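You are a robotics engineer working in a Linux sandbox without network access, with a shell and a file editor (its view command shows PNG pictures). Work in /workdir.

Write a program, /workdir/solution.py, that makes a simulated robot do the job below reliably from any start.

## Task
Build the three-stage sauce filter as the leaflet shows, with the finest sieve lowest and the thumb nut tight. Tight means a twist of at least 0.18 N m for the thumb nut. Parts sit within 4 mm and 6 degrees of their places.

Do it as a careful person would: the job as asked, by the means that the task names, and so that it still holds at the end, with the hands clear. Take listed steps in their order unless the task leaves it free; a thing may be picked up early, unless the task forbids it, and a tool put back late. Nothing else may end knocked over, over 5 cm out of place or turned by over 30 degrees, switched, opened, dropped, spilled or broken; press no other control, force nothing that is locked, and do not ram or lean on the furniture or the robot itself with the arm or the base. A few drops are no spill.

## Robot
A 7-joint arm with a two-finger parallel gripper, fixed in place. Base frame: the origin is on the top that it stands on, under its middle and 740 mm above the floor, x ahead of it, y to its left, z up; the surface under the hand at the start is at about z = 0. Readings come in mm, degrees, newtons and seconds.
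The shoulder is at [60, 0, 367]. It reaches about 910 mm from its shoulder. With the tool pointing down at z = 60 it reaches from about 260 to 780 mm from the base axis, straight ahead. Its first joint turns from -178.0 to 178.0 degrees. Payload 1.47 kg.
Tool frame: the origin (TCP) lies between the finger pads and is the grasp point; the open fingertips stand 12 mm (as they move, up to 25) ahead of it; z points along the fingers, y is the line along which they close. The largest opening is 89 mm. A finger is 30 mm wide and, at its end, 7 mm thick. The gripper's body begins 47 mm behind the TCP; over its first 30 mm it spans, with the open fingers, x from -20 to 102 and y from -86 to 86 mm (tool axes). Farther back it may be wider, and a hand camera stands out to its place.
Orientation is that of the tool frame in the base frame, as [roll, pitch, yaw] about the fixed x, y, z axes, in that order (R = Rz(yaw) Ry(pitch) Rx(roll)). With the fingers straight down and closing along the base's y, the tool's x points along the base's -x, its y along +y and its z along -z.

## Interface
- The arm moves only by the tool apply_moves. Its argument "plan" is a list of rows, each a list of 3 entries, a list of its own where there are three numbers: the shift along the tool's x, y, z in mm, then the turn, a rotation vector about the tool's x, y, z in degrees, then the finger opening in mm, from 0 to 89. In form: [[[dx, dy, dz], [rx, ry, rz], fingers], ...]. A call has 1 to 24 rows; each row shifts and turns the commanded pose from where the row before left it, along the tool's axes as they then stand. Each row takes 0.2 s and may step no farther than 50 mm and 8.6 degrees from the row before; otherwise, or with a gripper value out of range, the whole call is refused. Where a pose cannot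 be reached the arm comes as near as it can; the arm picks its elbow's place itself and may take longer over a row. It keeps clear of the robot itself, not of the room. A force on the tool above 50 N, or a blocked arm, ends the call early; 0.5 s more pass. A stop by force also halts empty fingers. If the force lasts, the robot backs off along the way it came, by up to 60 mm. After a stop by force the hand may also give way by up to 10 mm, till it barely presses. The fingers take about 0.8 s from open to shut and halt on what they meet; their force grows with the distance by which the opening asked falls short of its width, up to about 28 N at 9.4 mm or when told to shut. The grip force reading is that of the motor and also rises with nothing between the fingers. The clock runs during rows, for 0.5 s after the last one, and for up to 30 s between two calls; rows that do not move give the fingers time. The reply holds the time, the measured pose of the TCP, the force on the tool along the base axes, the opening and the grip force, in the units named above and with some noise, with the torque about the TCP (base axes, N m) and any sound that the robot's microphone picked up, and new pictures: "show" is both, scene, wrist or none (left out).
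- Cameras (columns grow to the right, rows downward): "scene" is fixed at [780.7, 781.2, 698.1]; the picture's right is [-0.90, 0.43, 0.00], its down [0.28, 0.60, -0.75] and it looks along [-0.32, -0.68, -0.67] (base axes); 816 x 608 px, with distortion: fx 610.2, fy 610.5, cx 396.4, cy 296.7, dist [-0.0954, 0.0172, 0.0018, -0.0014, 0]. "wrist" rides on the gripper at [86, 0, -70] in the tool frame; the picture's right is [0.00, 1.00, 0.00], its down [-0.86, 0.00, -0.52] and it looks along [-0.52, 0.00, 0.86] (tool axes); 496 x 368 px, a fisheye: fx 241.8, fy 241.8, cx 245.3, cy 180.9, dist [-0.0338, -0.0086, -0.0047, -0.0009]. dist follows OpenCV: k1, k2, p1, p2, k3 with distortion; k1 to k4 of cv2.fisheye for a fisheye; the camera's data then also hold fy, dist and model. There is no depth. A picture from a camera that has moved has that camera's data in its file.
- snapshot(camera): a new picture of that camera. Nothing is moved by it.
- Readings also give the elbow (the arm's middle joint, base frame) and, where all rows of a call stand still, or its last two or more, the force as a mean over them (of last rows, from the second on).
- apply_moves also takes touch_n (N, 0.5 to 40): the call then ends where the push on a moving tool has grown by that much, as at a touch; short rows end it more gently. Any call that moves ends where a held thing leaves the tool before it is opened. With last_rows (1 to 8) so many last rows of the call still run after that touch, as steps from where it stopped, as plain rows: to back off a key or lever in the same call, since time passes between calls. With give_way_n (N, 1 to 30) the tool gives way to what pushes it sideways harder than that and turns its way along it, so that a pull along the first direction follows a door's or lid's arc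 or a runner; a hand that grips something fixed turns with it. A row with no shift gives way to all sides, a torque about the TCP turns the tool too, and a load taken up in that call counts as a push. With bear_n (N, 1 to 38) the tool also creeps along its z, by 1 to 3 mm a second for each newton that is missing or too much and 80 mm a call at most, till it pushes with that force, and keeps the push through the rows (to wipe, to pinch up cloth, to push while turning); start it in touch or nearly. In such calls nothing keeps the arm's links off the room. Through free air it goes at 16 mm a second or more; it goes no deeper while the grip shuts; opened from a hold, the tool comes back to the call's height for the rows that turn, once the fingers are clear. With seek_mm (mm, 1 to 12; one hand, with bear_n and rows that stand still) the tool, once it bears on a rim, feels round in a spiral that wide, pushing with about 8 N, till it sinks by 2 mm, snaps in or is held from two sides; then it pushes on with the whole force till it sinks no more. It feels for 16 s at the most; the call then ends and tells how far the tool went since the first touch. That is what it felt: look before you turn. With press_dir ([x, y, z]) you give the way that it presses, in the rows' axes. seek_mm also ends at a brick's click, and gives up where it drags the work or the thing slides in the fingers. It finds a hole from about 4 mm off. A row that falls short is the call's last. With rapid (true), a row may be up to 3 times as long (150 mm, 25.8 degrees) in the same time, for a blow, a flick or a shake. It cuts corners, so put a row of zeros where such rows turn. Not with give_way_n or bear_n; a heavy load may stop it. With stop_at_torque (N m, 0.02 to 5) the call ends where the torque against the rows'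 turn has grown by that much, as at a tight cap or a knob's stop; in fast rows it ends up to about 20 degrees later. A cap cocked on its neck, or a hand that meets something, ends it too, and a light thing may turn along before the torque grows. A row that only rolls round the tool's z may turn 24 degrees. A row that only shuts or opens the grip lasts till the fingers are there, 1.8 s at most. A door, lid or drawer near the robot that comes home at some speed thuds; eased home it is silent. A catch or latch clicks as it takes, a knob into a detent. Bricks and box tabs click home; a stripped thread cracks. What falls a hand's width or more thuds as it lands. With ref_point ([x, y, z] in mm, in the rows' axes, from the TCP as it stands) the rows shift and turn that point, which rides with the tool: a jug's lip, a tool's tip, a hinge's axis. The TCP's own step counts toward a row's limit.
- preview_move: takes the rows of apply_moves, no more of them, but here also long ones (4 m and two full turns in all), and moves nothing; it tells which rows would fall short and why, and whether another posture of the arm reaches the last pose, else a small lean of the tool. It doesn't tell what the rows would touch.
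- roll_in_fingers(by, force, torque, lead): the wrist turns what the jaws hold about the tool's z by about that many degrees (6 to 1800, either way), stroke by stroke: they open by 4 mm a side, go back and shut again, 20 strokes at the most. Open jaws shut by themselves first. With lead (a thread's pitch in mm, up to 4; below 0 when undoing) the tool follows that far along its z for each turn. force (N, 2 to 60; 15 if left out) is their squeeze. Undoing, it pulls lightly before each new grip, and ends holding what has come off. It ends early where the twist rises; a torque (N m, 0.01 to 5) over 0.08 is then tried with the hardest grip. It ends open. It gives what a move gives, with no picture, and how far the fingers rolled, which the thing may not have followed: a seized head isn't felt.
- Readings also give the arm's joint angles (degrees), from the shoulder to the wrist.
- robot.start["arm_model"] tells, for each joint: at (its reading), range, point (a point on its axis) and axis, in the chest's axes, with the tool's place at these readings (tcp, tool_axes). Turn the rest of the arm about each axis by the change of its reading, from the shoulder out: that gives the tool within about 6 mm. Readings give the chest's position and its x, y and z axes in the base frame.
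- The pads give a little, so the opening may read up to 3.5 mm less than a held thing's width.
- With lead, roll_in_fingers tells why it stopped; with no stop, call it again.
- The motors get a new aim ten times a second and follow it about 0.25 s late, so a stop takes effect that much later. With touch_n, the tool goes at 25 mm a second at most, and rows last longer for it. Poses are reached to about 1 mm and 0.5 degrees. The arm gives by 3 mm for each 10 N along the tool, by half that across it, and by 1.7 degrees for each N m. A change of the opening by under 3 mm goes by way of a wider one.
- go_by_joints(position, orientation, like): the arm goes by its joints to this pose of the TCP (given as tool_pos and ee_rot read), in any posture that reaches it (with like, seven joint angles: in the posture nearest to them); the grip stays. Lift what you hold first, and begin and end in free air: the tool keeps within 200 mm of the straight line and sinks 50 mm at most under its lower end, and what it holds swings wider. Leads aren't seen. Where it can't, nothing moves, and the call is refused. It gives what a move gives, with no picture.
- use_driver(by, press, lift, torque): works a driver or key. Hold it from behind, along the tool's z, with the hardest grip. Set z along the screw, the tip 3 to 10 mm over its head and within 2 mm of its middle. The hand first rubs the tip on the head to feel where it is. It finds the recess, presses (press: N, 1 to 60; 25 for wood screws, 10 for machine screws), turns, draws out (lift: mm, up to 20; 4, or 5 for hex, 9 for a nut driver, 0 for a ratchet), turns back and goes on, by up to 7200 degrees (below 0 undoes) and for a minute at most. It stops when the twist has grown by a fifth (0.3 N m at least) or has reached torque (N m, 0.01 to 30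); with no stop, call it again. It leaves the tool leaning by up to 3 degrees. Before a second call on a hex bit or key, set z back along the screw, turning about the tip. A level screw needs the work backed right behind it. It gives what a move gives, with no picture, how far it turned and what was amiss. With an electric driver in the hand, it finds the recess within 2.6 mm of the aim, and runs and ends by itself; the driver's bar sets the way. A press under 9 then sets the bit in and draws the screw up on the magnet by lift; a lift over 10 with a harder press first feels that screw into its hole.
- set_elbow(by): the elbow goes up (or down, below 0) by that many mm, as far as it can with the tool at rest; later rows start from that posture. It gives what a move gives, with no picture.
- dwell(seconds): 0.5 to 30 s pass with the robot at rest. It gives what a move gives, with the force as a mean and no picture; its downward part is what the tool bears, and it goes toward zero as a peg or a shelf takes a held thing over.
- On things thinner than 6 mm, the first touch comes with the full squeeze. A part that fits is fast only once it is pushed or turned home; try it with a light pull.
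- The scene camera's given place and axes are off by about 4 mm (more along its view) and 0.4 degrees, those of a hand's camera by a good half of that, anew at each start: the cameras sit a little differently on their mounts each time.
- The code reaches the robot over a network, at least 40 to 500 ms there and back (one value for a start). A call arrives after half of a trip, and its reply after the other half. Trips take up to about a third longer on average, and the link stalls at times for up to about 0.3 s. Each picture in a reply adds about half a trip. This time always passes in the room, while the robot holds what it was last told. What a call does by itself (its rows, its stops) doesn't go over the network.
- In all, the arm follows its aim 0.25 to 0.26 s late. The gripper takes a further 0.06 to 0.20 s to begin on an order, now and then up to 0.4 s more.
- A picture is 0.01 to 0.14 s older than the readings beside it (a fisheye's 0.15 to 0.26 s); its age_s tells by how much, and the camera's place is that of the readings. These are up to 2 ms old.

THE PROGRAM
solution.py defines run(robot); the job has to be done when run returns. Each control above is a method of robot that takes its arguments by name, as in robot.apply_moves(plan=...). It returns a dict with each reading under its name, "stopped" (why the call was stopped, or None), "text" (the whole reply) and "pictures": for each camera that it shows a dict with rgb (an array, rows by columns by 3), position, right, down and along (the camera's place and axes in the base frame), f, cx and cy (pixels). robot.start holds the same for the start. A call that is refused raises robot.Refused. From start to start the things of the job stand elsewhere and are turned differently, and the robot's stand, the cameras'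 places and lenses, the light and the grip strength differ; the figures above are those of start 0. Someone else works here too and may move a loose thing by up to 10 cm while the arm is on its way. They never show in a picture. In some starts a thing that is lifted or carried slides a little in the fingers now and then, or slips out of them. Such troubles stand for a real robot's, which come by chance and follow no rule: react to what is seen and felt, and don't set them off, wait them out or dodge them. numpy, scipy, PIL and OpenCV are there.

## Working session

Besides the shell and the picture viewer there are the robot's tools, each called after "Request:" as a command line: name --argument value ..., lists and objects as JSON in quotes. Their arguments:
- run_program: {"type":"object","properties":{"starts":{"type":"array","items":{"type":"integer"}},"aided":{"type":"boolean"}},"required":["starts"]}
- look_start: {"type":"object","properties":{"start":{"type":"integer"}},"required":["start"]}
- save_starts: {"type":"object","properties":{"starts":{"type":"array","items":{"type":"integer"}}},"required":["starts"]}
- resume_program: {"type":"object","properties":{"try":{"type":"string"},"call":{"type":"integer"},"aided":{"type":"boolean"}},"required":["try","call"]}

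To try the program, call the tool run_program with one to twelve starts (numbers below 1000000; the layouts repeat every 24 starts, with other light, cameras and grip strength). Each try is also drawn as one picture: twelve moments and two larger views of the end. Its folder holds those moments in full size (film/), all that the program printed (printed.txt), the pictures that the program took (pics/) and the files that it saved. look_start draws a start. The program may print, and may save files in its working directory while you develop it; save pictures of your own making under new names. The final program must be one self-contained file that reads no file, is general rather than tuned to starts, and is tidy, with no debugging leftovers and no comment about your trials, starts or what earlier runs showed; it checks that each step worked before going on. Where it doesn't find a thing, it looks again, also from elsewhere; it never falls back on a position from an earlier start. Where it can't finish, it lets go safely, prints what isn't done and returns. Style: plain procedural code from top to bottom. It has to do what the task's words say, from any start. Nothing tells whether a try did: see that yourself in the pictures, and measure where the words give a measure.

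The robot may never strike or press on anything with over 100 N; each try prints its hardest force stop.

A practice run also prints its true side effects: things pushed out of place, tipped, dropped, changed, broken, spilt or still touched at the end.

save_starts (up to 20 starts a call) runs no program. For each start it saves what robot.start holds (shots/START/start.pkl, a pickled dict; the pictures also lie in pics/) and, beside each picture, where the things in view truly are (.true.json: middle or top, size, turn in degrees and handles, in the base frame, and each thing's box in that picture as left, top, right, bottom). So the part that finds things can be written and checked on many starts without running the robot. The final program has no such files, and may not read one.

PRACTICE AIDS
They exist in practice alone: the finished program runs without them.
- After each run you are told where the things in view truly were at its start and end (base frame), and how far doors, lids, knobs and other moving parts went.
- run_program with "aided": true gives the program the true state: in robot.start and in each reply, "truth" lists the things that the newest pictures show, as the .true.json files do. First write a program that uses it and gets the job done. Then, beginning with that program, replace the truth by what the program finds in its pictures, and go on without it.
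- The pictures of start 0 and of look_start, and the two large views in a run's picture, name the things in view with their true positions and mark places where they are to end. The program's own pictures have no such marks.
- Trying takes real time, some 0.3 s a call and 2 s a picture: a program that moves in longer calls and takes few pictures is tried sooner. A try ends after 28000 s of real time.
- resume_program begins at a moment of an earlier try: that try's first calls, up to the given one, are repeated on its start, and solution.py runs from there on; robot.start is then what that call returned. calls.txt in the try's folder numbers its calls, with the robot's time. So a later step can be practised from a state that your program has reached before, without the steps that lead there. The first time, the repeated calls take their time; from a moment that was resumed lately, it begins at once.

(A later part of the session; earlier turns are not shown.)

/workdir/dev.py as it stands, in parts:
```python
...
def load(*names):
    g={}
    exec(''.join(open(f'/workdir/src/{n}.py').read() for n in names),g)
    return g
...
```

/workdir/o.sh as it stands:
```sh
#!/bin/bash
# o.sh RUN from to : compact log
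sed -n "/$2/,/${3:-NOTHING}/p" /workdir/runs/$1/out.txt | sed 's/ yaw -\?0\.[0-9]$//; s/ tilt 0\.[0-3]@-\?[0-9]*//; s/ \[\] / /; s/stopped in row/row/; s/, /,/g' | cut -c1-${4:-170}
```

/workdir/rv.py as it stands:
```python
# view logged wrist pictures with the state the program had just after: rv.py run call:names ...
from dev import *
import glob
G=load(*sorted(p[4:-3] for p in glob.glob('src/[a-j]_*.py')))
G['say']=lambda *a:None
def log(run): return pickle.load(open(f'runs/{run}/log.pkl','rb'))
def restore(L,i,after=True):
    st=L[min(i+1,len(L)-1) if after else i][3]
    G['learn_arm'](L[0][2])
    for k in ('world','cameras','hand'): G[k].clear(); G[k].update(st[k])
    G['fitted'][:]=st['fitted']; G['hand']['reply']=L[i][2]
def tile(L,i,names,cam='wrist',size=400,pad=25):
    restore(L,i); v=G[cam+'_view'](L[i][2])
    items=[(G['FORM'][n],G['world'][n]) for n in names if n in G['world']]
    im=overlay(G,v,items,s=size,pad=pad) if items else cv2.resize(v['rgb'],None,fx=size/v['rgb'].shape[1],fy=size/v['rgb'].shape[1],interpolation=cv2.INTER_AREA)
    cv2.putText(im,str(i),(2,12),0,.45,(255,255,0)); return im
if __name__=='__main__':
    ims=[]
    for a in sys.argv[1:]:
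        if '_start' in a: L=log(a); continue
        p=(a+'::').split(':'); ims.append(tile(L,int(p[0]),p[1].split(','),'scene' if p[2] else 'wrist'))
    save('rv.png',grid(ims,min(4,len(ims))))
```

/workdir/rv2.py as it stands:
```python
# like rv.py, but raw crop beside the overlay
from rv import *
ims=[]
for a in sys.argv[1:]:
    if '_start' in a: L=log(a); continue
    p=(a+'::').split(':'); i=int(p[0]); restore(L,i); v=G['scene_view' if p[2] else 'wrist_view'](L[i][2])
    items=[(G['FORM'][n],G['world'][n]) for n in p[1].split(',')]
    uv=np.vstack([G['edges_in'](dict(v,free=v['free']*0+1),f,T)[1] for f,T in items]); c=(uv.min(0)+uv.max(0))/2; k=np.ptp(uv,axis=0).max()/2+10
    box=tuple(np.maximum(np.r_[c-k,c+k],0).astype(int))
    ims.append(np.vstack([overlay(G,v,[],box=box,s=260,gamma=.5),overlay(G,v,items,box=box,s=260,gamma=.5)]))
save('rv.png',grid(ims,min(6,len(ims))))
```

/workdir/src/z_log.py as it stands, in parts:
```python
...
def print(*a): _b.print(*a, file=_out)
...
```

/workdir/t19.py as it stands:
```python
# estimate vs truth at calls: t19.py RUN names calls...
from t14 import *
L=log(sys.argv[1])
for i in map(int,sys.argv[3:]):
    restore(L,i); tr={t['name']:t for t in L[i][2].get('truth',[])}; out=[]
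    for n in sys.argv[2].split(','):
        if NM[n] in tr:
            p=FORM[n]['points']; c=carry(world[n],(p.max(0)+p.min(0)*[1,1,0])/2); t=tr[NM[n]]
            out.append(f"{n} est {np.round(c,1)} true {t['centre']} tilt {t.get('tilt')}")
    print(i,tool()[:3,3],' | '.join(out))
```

```bash
cd /workdir
./o.sh 013_start47 "plate [0-9.]* \[7[0-9][0-9]" | grep -v "^#[0-9] " | tail -22 | cut -c1-200; echo; ./o.sh 013_start32 "plan cup" | head -40 | cut -c1-140; echo; grep -n -B8 -A6 "50 N\|exceed\|REFUSED" runs/013_start28/out.txt | grep -v "grip\|free" | sed 's/, /,/g' | cut -c1-150 | head -60
```

```text
#138 t466 level red 0.57 [0.9,-0.4,0.0]
#138 t466 free red 0.61 [1.2,-0.9,1.5]
#138 t466 plan cup 1.50 [735.4,-363.9,10.0]
#140 t469 track cup 0.55 [736.7,-362.6,10.0]
#141 t471 close cup 0.58 [737.1,-362.6,10.0]
#143 t476 shut cup 57.20 [-8.7,0.0,36.2] tilt 160.1@-0 yaw -31.7
#146 t481 grip cup 0.55 [-0.7,0.4,-3.7]
#146 t481 mate red 0.39 [512.5,-145.4,150.0] yaw 33.7
#147 t483 grip cup 0.65 [0.0,0.0,0.1] tilt 0.4@-31
#147 t483 mate red 0.41 [512.8,-145.4,150.0] yaw 33.8
#148  ! row 12: touch [-0.4,0.0,0.8]
#148 t486 pushed cup 0.26 [0.1,-0.5,0.3] yaw -15.1
#151 t490 level cup 0.55 [-0.0,-0.3,-0.0]
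#151 t490 free cup 0.56 [-0.7,0.1,-1.4] tilt 0.7@-35
#151 t490 aside plate 11.61 [792.8,-313.2,5.2] tilt 12.4@48 yaw 47.9
#153 t495 track plate 0.69 [793.7,-311.1,4.9] tilt 13.2@42 yaw 47.9
#154 t496 close plate 0.60 [793.6,-311.1,4.9] tilt 12.9@43 yaw 47.9
#156 t500 shut plate 12.90 [-9.5,-0.0,33.9] tilt 150.0@0 yaw -63.4
#158  ! the force on the tool passed its limit at 50 N (the readings are from after the stop) [-1.5,0.0,-5.0]
#159  ! the force on the tool passed its limit at 50 N (the readings are from after the stop) [0.2,-2.0,1.5]
Not done: there is nowhere to put the plate. Still to fit: plate,lid.
#164  ! row 5: the arm was blocked (forearm on something outside) [0.1,0.6,0.1]

#171 t529 plan cup 1.65 [274.3,-29.7,10.0]
#173 t534 track cup 0.59 [273.3,-29.9,10.0] yaw 1.6
#174 t535 close cup 0.56 [273.5,-30.0,10.0] yaw 2.6
#176 t540 shut cup 58.10 [8.1,-0.0,36.3] tilt 159.9@180
#180 t548 grip cup 0.28 [-10.5,-0.2,-8.3] tilt 7.6@1
#180 t548 mate red 0.46 [467.0,256.2,150.0] yaw 132.9
#181 t550 grip cup 0.40 [8.8,-0.3,-3.3] tilt 25.1@179
#181 t550 mate red 0.47 [466.9,256.0,150.0] yaw 132.9
#182  ! row 13: touch [0.5,0.2,0.5]
#182 t554 pushed cup 2.42 [0.4,-1.9,2.4] yaw -104.9
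#183 t555 eased cup 2.53 [-0.2,-0.8,101.2] tilt 0.4@32 yaw -104.9
#186 t559 level cup 0.20 [-0.2,0.8,0.0]
#186 t559 free cup 0.31 [-0.6,-1.6,-2.7] tilt 8.3@75
#189 t563 level cup 0.19 [-0.3,1.2,-0.0]
#189 t563 free cup 0.23 [-1.6,-3.1,-0.7] tilt 10.3@72
#190 t564 track cup 0.23 [471.8,252.0,174.6] tilt 20.1@119 yaw 134.7
#190 t564    search cup 0.28 [486.0,146.5,11.2] tilt 31.6@-90
#197 t578 find cup 0.16 [452.5,102.2,7.2] tilt 14.9@-155 yaw -1.9
#203 t592 find cup 0.23 [222.7,72.9,11.6] tilt 31.4@-132 yaw -4.4
#209 t607 find cup 0.31 [816.3,723.7,9.1] tilt 28.1@43 yaw -3.9
#209 t607 plan cup inf 
#211 t617 track cup 0.16 [820.8,717.4,6.1] tilt 27.0@42 yaw -3.8
#211 t617    search cup 0.44 [758.4,670.1,12.0] tilt 33.8@44 yaw -5.6
#218 t631 find cup 0.18 [439.7,103.2,4.2] tilt 23.2@33 yaw -3.2
#224 t644 find cup 0.23 [224.0,73.5,12.4] tilt 31.5@-132 yaw -4.4
#230 t661 find cup 0.27 [812.7,726.9,9.1] tilt 27.4@41 yaw -3.8
Not done: the cup was not found. Still to fit: cup,plate,lid.

32-#26 t88 mate stand 0.43 [318.7,-348.3,-0.2] tilt 0.0@83 yaw 179.6
33-#27  ! stopped in row 7: touch [] [-0.2,0.1,1.0]
34-#27 t92 pushed jar 3.43 [0.5,-0.3,3.4] tilt 0.3@152 yaw 90.1
35-#28 t109 sought jar 2.08 [-0.3,2.3,2.1] tilt 1.5@103 yaw 92.4
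36-#31 t114 level jar 0.46 [-0.7,1.2,0.0] tilt 0.0@-150 yaw 0.1
38-#31 t114 mate stand 0.47 [318.8,-348.8,-0.2] tilt 0.0@81 yaw 179.4
39-#31 t114 plan sleeve 13.82 [156.6,-333.4,12.8] tilt 89.6@88 yaw -92.2
40:REFUSED go_by_joints it found no way there; nothing moved
41:REFUSED go_by_joints it found no way there; nothing moved
42-#40 t147 track sleeve 0.79 [157.1,-333.8,13.5] tilt 90.5@88 yaw 87.8
43-#41 t149 close sleeve 0.82 [156.6,-333.9,13.3] tilt 90.3@88 yaw 82.6
44-#43 t155 shut sleeve 26.90 [43.8,0.2,50.0] tilt 120.1@-180 yaw 0.3
45:REFUSED go_by_joints it found no way there; nothing moved
46:REFUSED go_by_joints it found no way there; nothing moved
47:#49  ! stopped in row 12: the force on the tool passed its limit at 50 N (the readings are from after the stop) [] [0.9,1.6,-2.1]
49-#56  ! stopped in row 3: touch [] [-0.1,0.1,1.5]
50-#56 t186 put sleeve 0.00 [88.9,-420.7,13.2] tilt 0.5@-116 yaw 75.0
51-#58 t189 plan sleeve 1.43 [88.9,-420.7,13.2] tilt 0.5@-116 yaw 75.0
52-#63 t201 track sleeve 0.03 [84.0,-428.9,0.0] tilt 0.0@-162 yaw 74.7
53-#63 t201    search sleeve 0.76 [95.9,-400.0,1.2] tilt 0.4@-180 yaw 0.0
```

```bash
cd /workdir; cat > t22.py <<'E'
from t14 import *
L=log(sys.argv[1])
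for i in range(int(sys.argv[2]),int(sys.argv[3])+1):
    n,kw,r,st=L[i]
    print(i,n,len(kw.get('plan',[])) or '',np.round(kw['like']).astype(int).tolist() if 'like' in kw else '',np.round(kw['position']).astype(int).tolist() if 'like' in kw else '','->',r.get('time_s'),r.get('tool_pos'),np.round(r.get('joint angles',[])).astype(int).tolist(),(r.get('stopped') or r.get('refused') or '')[:40])
E
python t22.py 013_start47 156 166; python t22.py 013_start28 31 57; python - <<'E'
import pickle
L=pickle.load(open('/workdir/runs/013_start47/log.pkl','rb')); print(L[158][2]['text'][:1200])
E
```

```text
156 apply_moves 1   -> 500.5 [790.9, -303.7, 39.3] [-19, 80, -6, 46, -2, 31, -8] 
157 apply_moves 6   -> 502.4 [791.1, -303.8, 128.9] [-18, 67, -6, 55, -2, 35, -9] 
158 go_by_joints  [-18, 29, -6, 55, -2, 35, -9] [771, -297, 665] -> 504.4 [793.3, -305.4, 587.6] [-18, 34, -7, 54, -1, 36, -10] the force on the tool passed its limit a
159 go_by_joints  [23, -13, 6, 152, -6, -21, -32] [510, 265, 407] -> 506.2 [800.3, -123.6, 549.4] [-9, 20, -1, 83, -4, 19, -15] the force on the tool passed its limit a
160 apply_moves 24   -> 511.6 [798.8, -119.9, 451.1] [-7, 23, -3, 96, -6, 4, -12] 
161 apply_moves 24   -> 517.1 [796.4, -118.9, 354.7] [-4, 30, -7, 102, -7, -9, -10] 
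162 apply_moves 24   -> 522.5 [795.6, -117.1, 259.0] [-2, 40, -9, 103, -5, -20, -9] 
163 apply_moves 24   -> 527.9 [795.8, -115.3, 170.3] [-1, 53, -10, 99, -3, -29, -9] 
164 apply_moves 24   -> 529.4 [805.8, -112.0, 178.2] [-1, 54, -10, 97, -2, -30, -9] stopped in row 5: the arm was blocked (f
165 apply_moves 1   -> 530.5 [805.6, -112.5, 177.3] [-2, 54, -10, 97, -3, -30, -9] 
166 apply_moves 3   -> 531.9 [804.6, -92.3, 241.8] [2, 45, -12, 101, -1, -24, -10] 
31 apply_moves 1   -> 114.5 [239.5, -361.0, 124.0] [-56, 27, -13, 117, 16, 64, 9] 
32 go_by_joints  [-56, 11, -13, 117, 16, 64, 9] [268, -404, 243] -> 119.5 [268.8, -404.3, 243.9] [-55, 11, -14, 117, 16, 64, 8] 
33 go_by_joints  [-95, -2, 54, 177, 54, -42, -4] [154, -326, 206] -> None None [] it found no way there; nothing moved
34 apply_moves 24   -> 126.6 [274.5, -359.4, 170.1] [-48, 3, 0, 155, 56, -6, -11] 
35 apply_moves 12   -> 131.3 [155.0, -325.3, 206.7] [57, 48, -90, 165, 134, 9, -66] 
36 go_by_joints  [-95, 14, 54, 177, 54, -42, -4] [159, -269, 125] -> None None [] it found no way there; nothing moved
37 apply_moves 24   -> 137.6 [-10.3, -193.5, 82.7] [-6, 38, -32, 165, 121, -10, -62] 
38 apply_moves 24   -> 143.3 [139.8, -252.2, 103.7] [34, 30, -67, 163, 137, 5, -74] 
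39 apply_moves 3   -> 144.9 [157.4, -269.4, 122.9] [42, 32, -76, 163, 142, 7, -77] 
40 apply_moves 1   -> 146.6 [157.5, -269.4, 122.8] [43, 32, -76, 163, 142, 7, -77] 
41 apply_moves 4   -> 149.2 [158.7, -270.4, 72.3] [32, 46, -59, 161, 152, 18, -76] 
42 apply_moves 10   -> 152.5 [158.4, -270.6, 34.0] [27, 56, -50, 158, 160, 24, -75] 
43 apply_moves 1   -> 154.6 [158.2, -270.5, 34.3] [28, 56, -50, 158, 160, 24, -75] 
44 apply_moves 8   -> 157.1 [160.3, -268.5, 159.7] [61, 25, -95, 164, 136, -2, -76] 
45 go_by_joints  [61, -13, -95, 164, 136, -2, -76] [242, -122, 89] -> 159.3 [242.3, -121.9, 89.0] [62, -13, -96, 164, 139, -3, -79] 
46 go_by_joints  [1, 3, -50, 111, 77, 61, -32] [563, -312, 473] -> None None [] it found no way there; nothing moved
47 apply_moves 23   -> 165.3 [562.0, -312.1, 474.3] [92, -79, -58, 76, 119, -62, -131] 
48 go_by_joints  [-59, 19, -6, 58, 17, 124, 12] [322, -366, 527] -> None None [] it found no way there; nothing moved
49 apply_moves 24   -> 169.1 [473.9, -492.8, 663.4] [68, -66, -57, 83, 102, -31, -108] stopped in row 12: the force on the tool
50 go_by_joints  [68, -104, -57, 83, 102, -31, -108] [429, -603, 417] -> 171.9 [428.7, -603.2, 417.0] [54, -76, -86, 102, 70, 2, -45] 
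51 go_by_joints  [19, -42, -42, 121, 67, -50, -122] [263, -469, 684] -> 174.7 [263.1, -469.3, 683.7] [19, -42, -42, 121, 67, -50, -122] 
52 go_by_joints  [-30, 20, -27, 159, 32, -68, -136] [191, -458, 302] -> 178.5 [192.2, -458.7, 302.2] [-28, 20, -29, 159, 32, -68, -135] 
53 go_by_joints  [-30, 58, -27, 159, 32, -68, -136] [94, -401, 103] -> 180.5 [93.3, -401.2, 103.2] [-29, 58, -28, 159, 32, -68, -136] 
54 apply_moves 1   -> 181.7 [94.0, -401.0, 103.4] [-29, 58, -27, 159, 32, -67, -136] 
55 apply_moves 2   -> 184.5 [93.9, -398.1, 74.7] [14, 97, -37, 157, 37, -46, -88] 
56 apply_moves 19   -> 186.1 [94.4, -397.0, 73.1] [14, 97, -36, 157, 37, -46, -88] stopped in row 3: the force on the tool 
57 apply_moves 1   -> 187.5 [94.5, -396.9, 73.3] [14, 97, -36, 157, 37, -46, -88] 
time_s: 504.4
tool_pos: [793.3, -305.4, 587.6]
ee_rot: [158.4, -52.4, -0.6]
contact_force: [-1.5, 0.0, -5.0]
moment: [-0.31, -0.13, 0.03]
opening: 12.9
gripper_force: 28.0
joint angles: [-17.9, 34.3, -6.8, 54.4, -1.4, 36.2, -9.5]
elbow: [255.0, -67.7, 581.9]
chest position: [-0.0, 0.3, 367.0]
chest axes: [[1.0, 0.0, -0.0001], [0.0, 1.0, 0.0], [0.0001, 0.0, 1.0]]
stops so far: 1, the hardest at 50 N
stopped: the force on the tool passed its limit at 50 N (the readings are from after the stop); the commanded pose is now the measured one
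```

View /workdir/runs/013_start47/film.png

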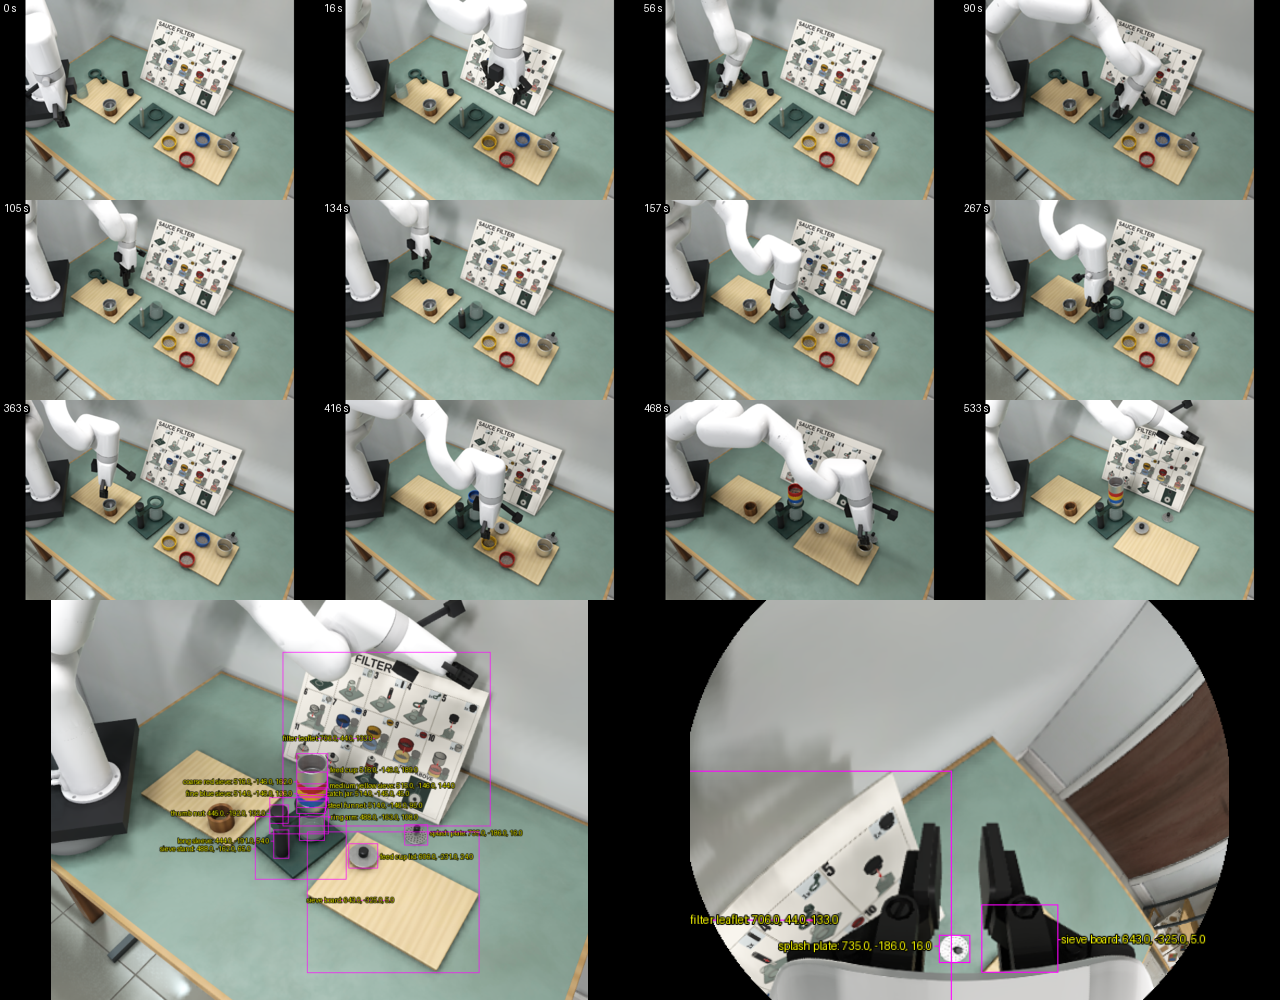

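```bash
cd /workdir; ls; wc -l src/*.py; cat mk.sh
```

```text
__pycache__
dev.py
ed.py
geo1.py
geo2.py
geo3.py
geo4.py
geo5.py
kin_test.py
mk.sh
my
o.sh
o1.txt
o2.txt
par.sh
pics
runs
rv.py
rv2.py
shots
solution.py
src
src_bak1
start0
t1.py
t10.py
t11.py
t12.py
t13.py
t14.py
t15.py
t16.py
t17.py
t18.py
t19.py
t2.py
t20.py
t21.py
t22.py
t3.py
t4.py
t5.py
t6.py
t7.py
t8.py
t9.py
   63 src/a_geom.py
   74 src/b_kin.py
  100 src/c_shapes.py
  181 src/d_view.py
  149 src/e_parts.py
  295 src/f_find.py
  257 src/g_plan.py
   96 src/h_move.py
  169 src/i_survey.py
  364 src/j_work.py
   24 src/x_hand.py
   53 src/x_show.py
   71 src/x_t.py
   35 src/z_log.py
 1931 total
#!/bin/bash
cd /workdir; cat src/[a-j]_*.py src/z_log.py > solution.py; python -c "import solution"
```

```bash
cd /workdir; cat src/a_geom.py src/b_kin.py src/c_shapes.py
```

```text
from functools import lru_cache

import numpy as np
import cv2
from scipy.spatial.transform import Rotation

UP = np.array([0.0, 0.0, 1.0])


# ---------------------------------------------------------------- geometry

def unit(v):
    v = np.asarray(v, float)
    return v / (np.linalg.norm(v, axis=-1, keepdims=True) + 1e-12)


def turn(axis, degrees):
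    """Rotation matrix for a turn about an axis."""
    return cv2.Rodrigues(unit(axis) * np.radians(degrees))[0]


def rotvec(R):
    """Rotation vector of a matrix, in degrees."""
    return Rotation.from_matrix(R).as_rotvec(degrees=True)


def angle(a, b):
    return float(np.degrees(np.arccos(np.clip(unit(a) @ unit(b), -1, 1))))


def swing(a, b):
    """The shortest rotation that takes direction a to direction b."""
    axis = np.cross(a, b)
    if np.linalg.norm(axis) < 1e-9:
        axis = np.cross(a, [0.31, 0.83, 0.46])
    return turn(axis, angle(a, b))


def heading(degrees):
    return np.array([np.cos(np.radians(degrees)), np.sin(np.radians(degrees)), 0.0])


def bearing(v):
    return float(np.degrees(np.arctan2(v[1], v[0])))


def frame(R=np.eye(3), p=(0, 0, 0)):
    T = np.eye(4)
    T[:3, :3] = R
    T[:3, 3] = p
    return T


def inverse(T):
    return frame(T[:3, :3].T, -T[:3, :3].T @ T[:3, 3])


def carry(T, points):
    return np.asarray(points, float) @ T[:3, :3].T + T[:3, 3]


def shifted(T, v):
    return frame(T[:3, :3], T[:3, 3] + v)


# ---------------------------------------------------------------- the arm's kinematics

UPPER_ARM = np.array([52.5, 0.0, 293.0])
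FOREARM = np.array([-77.5, 0.0, 342.5])
WRIST = np.array([-76.0, 0.0, 246.8])
FLANGE = np.diag([-1.0, -1.0, 1.0])
arm = {}


def learn_arm(start):
    model = start["arm_model"]
    arm["shoulder"] = np.array(start["chest position"]) + model["point"][1]
    arm["range"] = np.array(model["range"])


def about_y(q):
    c, s, o = np.cos(q), np.sin(q), np.zeros_like(q)
    return np.stack([c, o, s, o, o + 1, o, -s, o, c], -1).reshape(*np.shape(q), 3, 3)


def about_z(q):
    c, s, o = np.cos(q), np.sin(q), np.zeros_like(q)
    return np.stack([c, -s, o, s, c, o, o, o, o + 1], -1).reshape(*np.shape(q), 3, 3)


def forward(joints):
    """Tool poses and points along the arm for rows of joint angles."""
    q = np.radians(np.atleast_2d(joints)).T
    R3 = about_z(q[0]) @ about_y(q[1]) @ about_z(q[2])
    R4 = R3 @ about_y(q[3])
    R6 = R4 @ about_z(q[4]) @ about_y(q[5])
    elbow = arm["shoulder"] + R3 @ UPPER_ARM
    wrist = elbow + R4 @ FOREARM
    T = np.tile(np.eye(4), (q.shape[1], 1, 1))
    T[:, :3, :3] = R6 @ about_z(q[6]) @ FLANGE
    T[:, :3, 3] = wrist + R6 @ WRIST
    back = R4[:, :, 2]
    links = [elbow, wrist - 280 * back, wrist - 210 * back, wrist - 140 * back, wrist - 70 * back, wrist,
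             wrist + R6 @ [-76.0, 0, 0], wrist + R6 @ [-76.0, 0, 60]]
    return T, np.stack(links, 1)


def postures(T, rolls=np.arange(-172.0, 173.0, 4.0)):
    """All joint angles that give a tool pose, one family for each angle of the last joint."""
    q7 = np.radians(np.tile(rolls, 2))
    R6 = T[:3, :3] @ FLANGE @ about_z(-q7)
    d = T[:3, 3] - R6 @ WRIST - arm["shoulder"]
    l1, l2 = np.linalg.norm(UPPER_ARM), np.linalg.norm(FOREARM)
    a1, a2 = np.arctan2(UPPER_ARM[0], UPPER_ARM[2]), np.arctan2(FOREARM[0], FOREARM[2])
    bend = ((d * d).sum(1) - l1 * l1 - l2 * l2) / (2 * l1 * l2)
    q4 = a1 - a2 + np.arccos(np.clip(bend, -1, 1))
    a, b = l1 * np.sin(a1 - q4) + FOREARM[0], l1 * np.cos(a1 - q4) + FOREARM[2]
    d6 = np.einsum("nji,nj->ni", R6, d)
    sine = -d6[:, 1] / a
    q5 = np.arcsin(np.clip(sine, -1, 1))
    q5[len(rolls):] = np.pi - q5[len(rolls):]
    q6 = np.arctan2(a * np.cos(q5), b) - np.arctan2(d6[:, 0], d6[:, 2])
    R3 = R6 @ about_y(-q6) @ about_z(-q5) @ about_y(-q4)
    q1 = np.arctan2(R3[:, 1, 2], R3[:, 0, 2])
    q2 = np.arccos(np.clip(R3[:, 2, 2], -1, 1))
    q3 = np.arctan2(R3[:, 2, 1], -R3[:, 2, 0])
    q = np.stack([q1, q2, q3, q4, q5, q6, q7], 1)[(abs(bend) < 1) & (abs(sine) < 1)]
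    q = np.vstack([q, q * [1, -1, 1, 1, 1, 1, 1] + [np.pi, 0, np.pi, 0, 0, 0, 0]])
    q = (np.degrees(q) + 180) % 360 - 180
    return q[((q > arm["range"][:, 0] + 3) & (q < arm["range"][:, 1] - 3)).all(1)]


def strain(q):
    """How awkward postures are: twisted links, joints near their ends, a stretched elbow."""
    room = np.minimum(q - arm["range"][:, 0], arm["range"][:, 1] - q)
    twisted = (q[:, 0] / 110) ** 4 + (q[:, 2] / 70) ** 2 + (q[:, 4] / 70) ** 2
    return twisted + (np.maximum(0, 1 - room / 25) ** 2).sum(1) * 4 + np.maximum(0, (58 - q[:, 3]) / 14) ** 2


# ---------------------------------------------------------------- shapes

def lathe(profile, x=0.0, rings=None):
    """A solid of revolution about z from a closed (radius, height) outline; rings picks the corners that show."""
    profile = np.array(profile, float)
    r, z = profile.T
    spans = {(z[r >= radius].min(), z[r >= radius].max()): radius for radius in np.unique(r)}
    return {"profile": profile, "at": np.array([x, 0.0, 0.0]), "rings": range(len(profile)) if rings is None else rings,
            "drums": [(radius, *span) for span, radius in spans.items()]}


def block(x0, x1, y0, y1, z0, z1):
    return np.array([[x0, y0, z0], [x1, y1, z1]], float)


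def corners(box):
    return np.array([[box[i, 0], box[j, 1], box[k, 2]] for i in (0, 1) for j in (0, 1) for k in (0, 1)])


def box_lines(box):
    c = corners(box)
    return [(c[i], c[i | bit]) for i in range(8) for bit in (1, 2, 4) if not i & bit]


def loop(*points):
    return list(zip(points, points[1:] + points[:1]))


def shape(lathes=(), blocks=(), lines=(), step=2.5, clear=False):
    """A thing's solids, with points and tangents along the edges that a camera may see."""
    points, tangents = [], []
    for solid in lathes:
        for r, z in solid["profile"][list(solid["rings"])]:
            a = np.linspace(0, 2 * np.pi, int(2 * np.pi * r / step), endpoint=False)
            points.append(np.stack([r * np.cos(a), r * np.sin(a), z + 0 * a], 1) + solid["at"])
            tangents.append(np.stack([-np.sin(a), np.cos(a), 0 * a], 1))
    for a, b in lines:
        a, b = np.array(a, float), np.array(b, float)
        n = max(1, int(np.linalg.norm(b - a) / step))
        points.append(a + (np.arange(n)[:, None] + 0.5) / n * (b - a))
        tangents.append(np.tile(unit(b - a), (n, 1)))
    return {"lathes": lathes, "blocks": blocks, "points": np.vstack(points), "tangents": np.vstack(tangents),
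            "step": step, "clear": clear}


def hits(form, origins, rays):
    """How far each ray goes till it meets the shape (in the shape's axes); inf where it misses."""
    first = np.full(len(rays), np.inf)
    with np.errstate(divide="ignore", invalid="ignore"):
        for box in form["blocks"]:
            a, b = (box[0] - origins) / rays, (box[1] - origins) / rays
            enter, leave = np.minimum(a, b).max(1), np.maximum(a, b).min(1)
            first = np.where((enter < leave) & (leave > 0), np.minimum(first, np.maximum(enter, 0)), first)
        for solid in form["lathes"]:
            o = np.broadcast_to(origins - solid["at"], rays.shape)
            r0, z0 = solid["profile"].T
            r1, z1 = np.roll(solid["profile"], -1, 0).T
            dd = (rays[:, :2] ** 2).sum(1)[:, None]
            od = (o[:, :2] * rays[:, :2]).sum(1)[:, None]
            oo = (o[:, :2] ** 2).sum(1)[:, None]
            flat = z0 == z1
            t = (z0[flat] - o[:, 2:]) / rays[:, 2:]
            r = np.sqrt(np.maximum(oo + 2 * od * t + dd * t * t, 0))
            met = (t > 0) & ((r - r0[flat]) * (r - r1[flat]) <= 0)
            first = np.minimum(first, np.where(met, t, np.inf).min(1, initial=np.inf))
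            r0, r1, z0, z1 = r0[~flat], r1[~flat], z0[~flat], z1[~flat]
            slope = (r1 - r0) / (z1 - z0)
            ro, rd = r0 + slope * (o[:, 2:] - z0), slope * rays[:, 2:]
            a, b = dd - rd * rd, od - ro * rd
            root = np.sqrt(b * b - a * (oo - ro * ro))
            for t in ((-b - root) / a, (-b + root) / a):
                z = o[:, 2:] + t * rays[:, 2:]
                first = np.minimum(first, np.where((t > 0) & ((z - z0) * (z - z1) <= 0), t, np.inf).min(1))
    return first


def contour(form, eye):
    """Edge points and tangents of a shape that are seen from a place, both in the shape's axes."""
    points, tangents = [form["points"]], [form["tangents"]]
    for solid in form["lathes"]:
        e = eye - solid["at"]
        outline = solid["profile"]
        for (r0, z0), (r1, z1) in zip(outline, np.roll(outline, -1, 0)):
            n = int(np.hypot(r1 - r0, z1 - z0) / form["step"])
            if z1 <= z0 or n == 0:
                continue
            c = (r0 + (r1 - r0) / (z1 - z0) * (e[2] - z0)) / (np.hypot(e[0], e[1]) + 1e-9)
            for side in (-1, 1) if abs(c) < 1 else ():
                a = np.arctan2(e[1], e[0]) + side * np.arccos(c)
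                p0, p1 = np.array([r0 * np.cos(a), r0 * np.sin(a), z0]), np.array([r1 * np.cos(a), r1 * np.sin(a), z1])
                points.append(p0 + (np.arange(n)[:, None] + 0.5) / n * (p1 - p0) + solid["at"])
                tangents.append(np.tile(unit(p1 - p0), (n, 1)))
    points, tangents = np.vstack(points), np.vstack(tangents)
    if form["clear"]:
        return points, tangents
    rays = unit(eye - points)
    seen = np.isinf(hits(form, points + 0.3 * rays, rays))
    return points[seen], tangents[seen]
```

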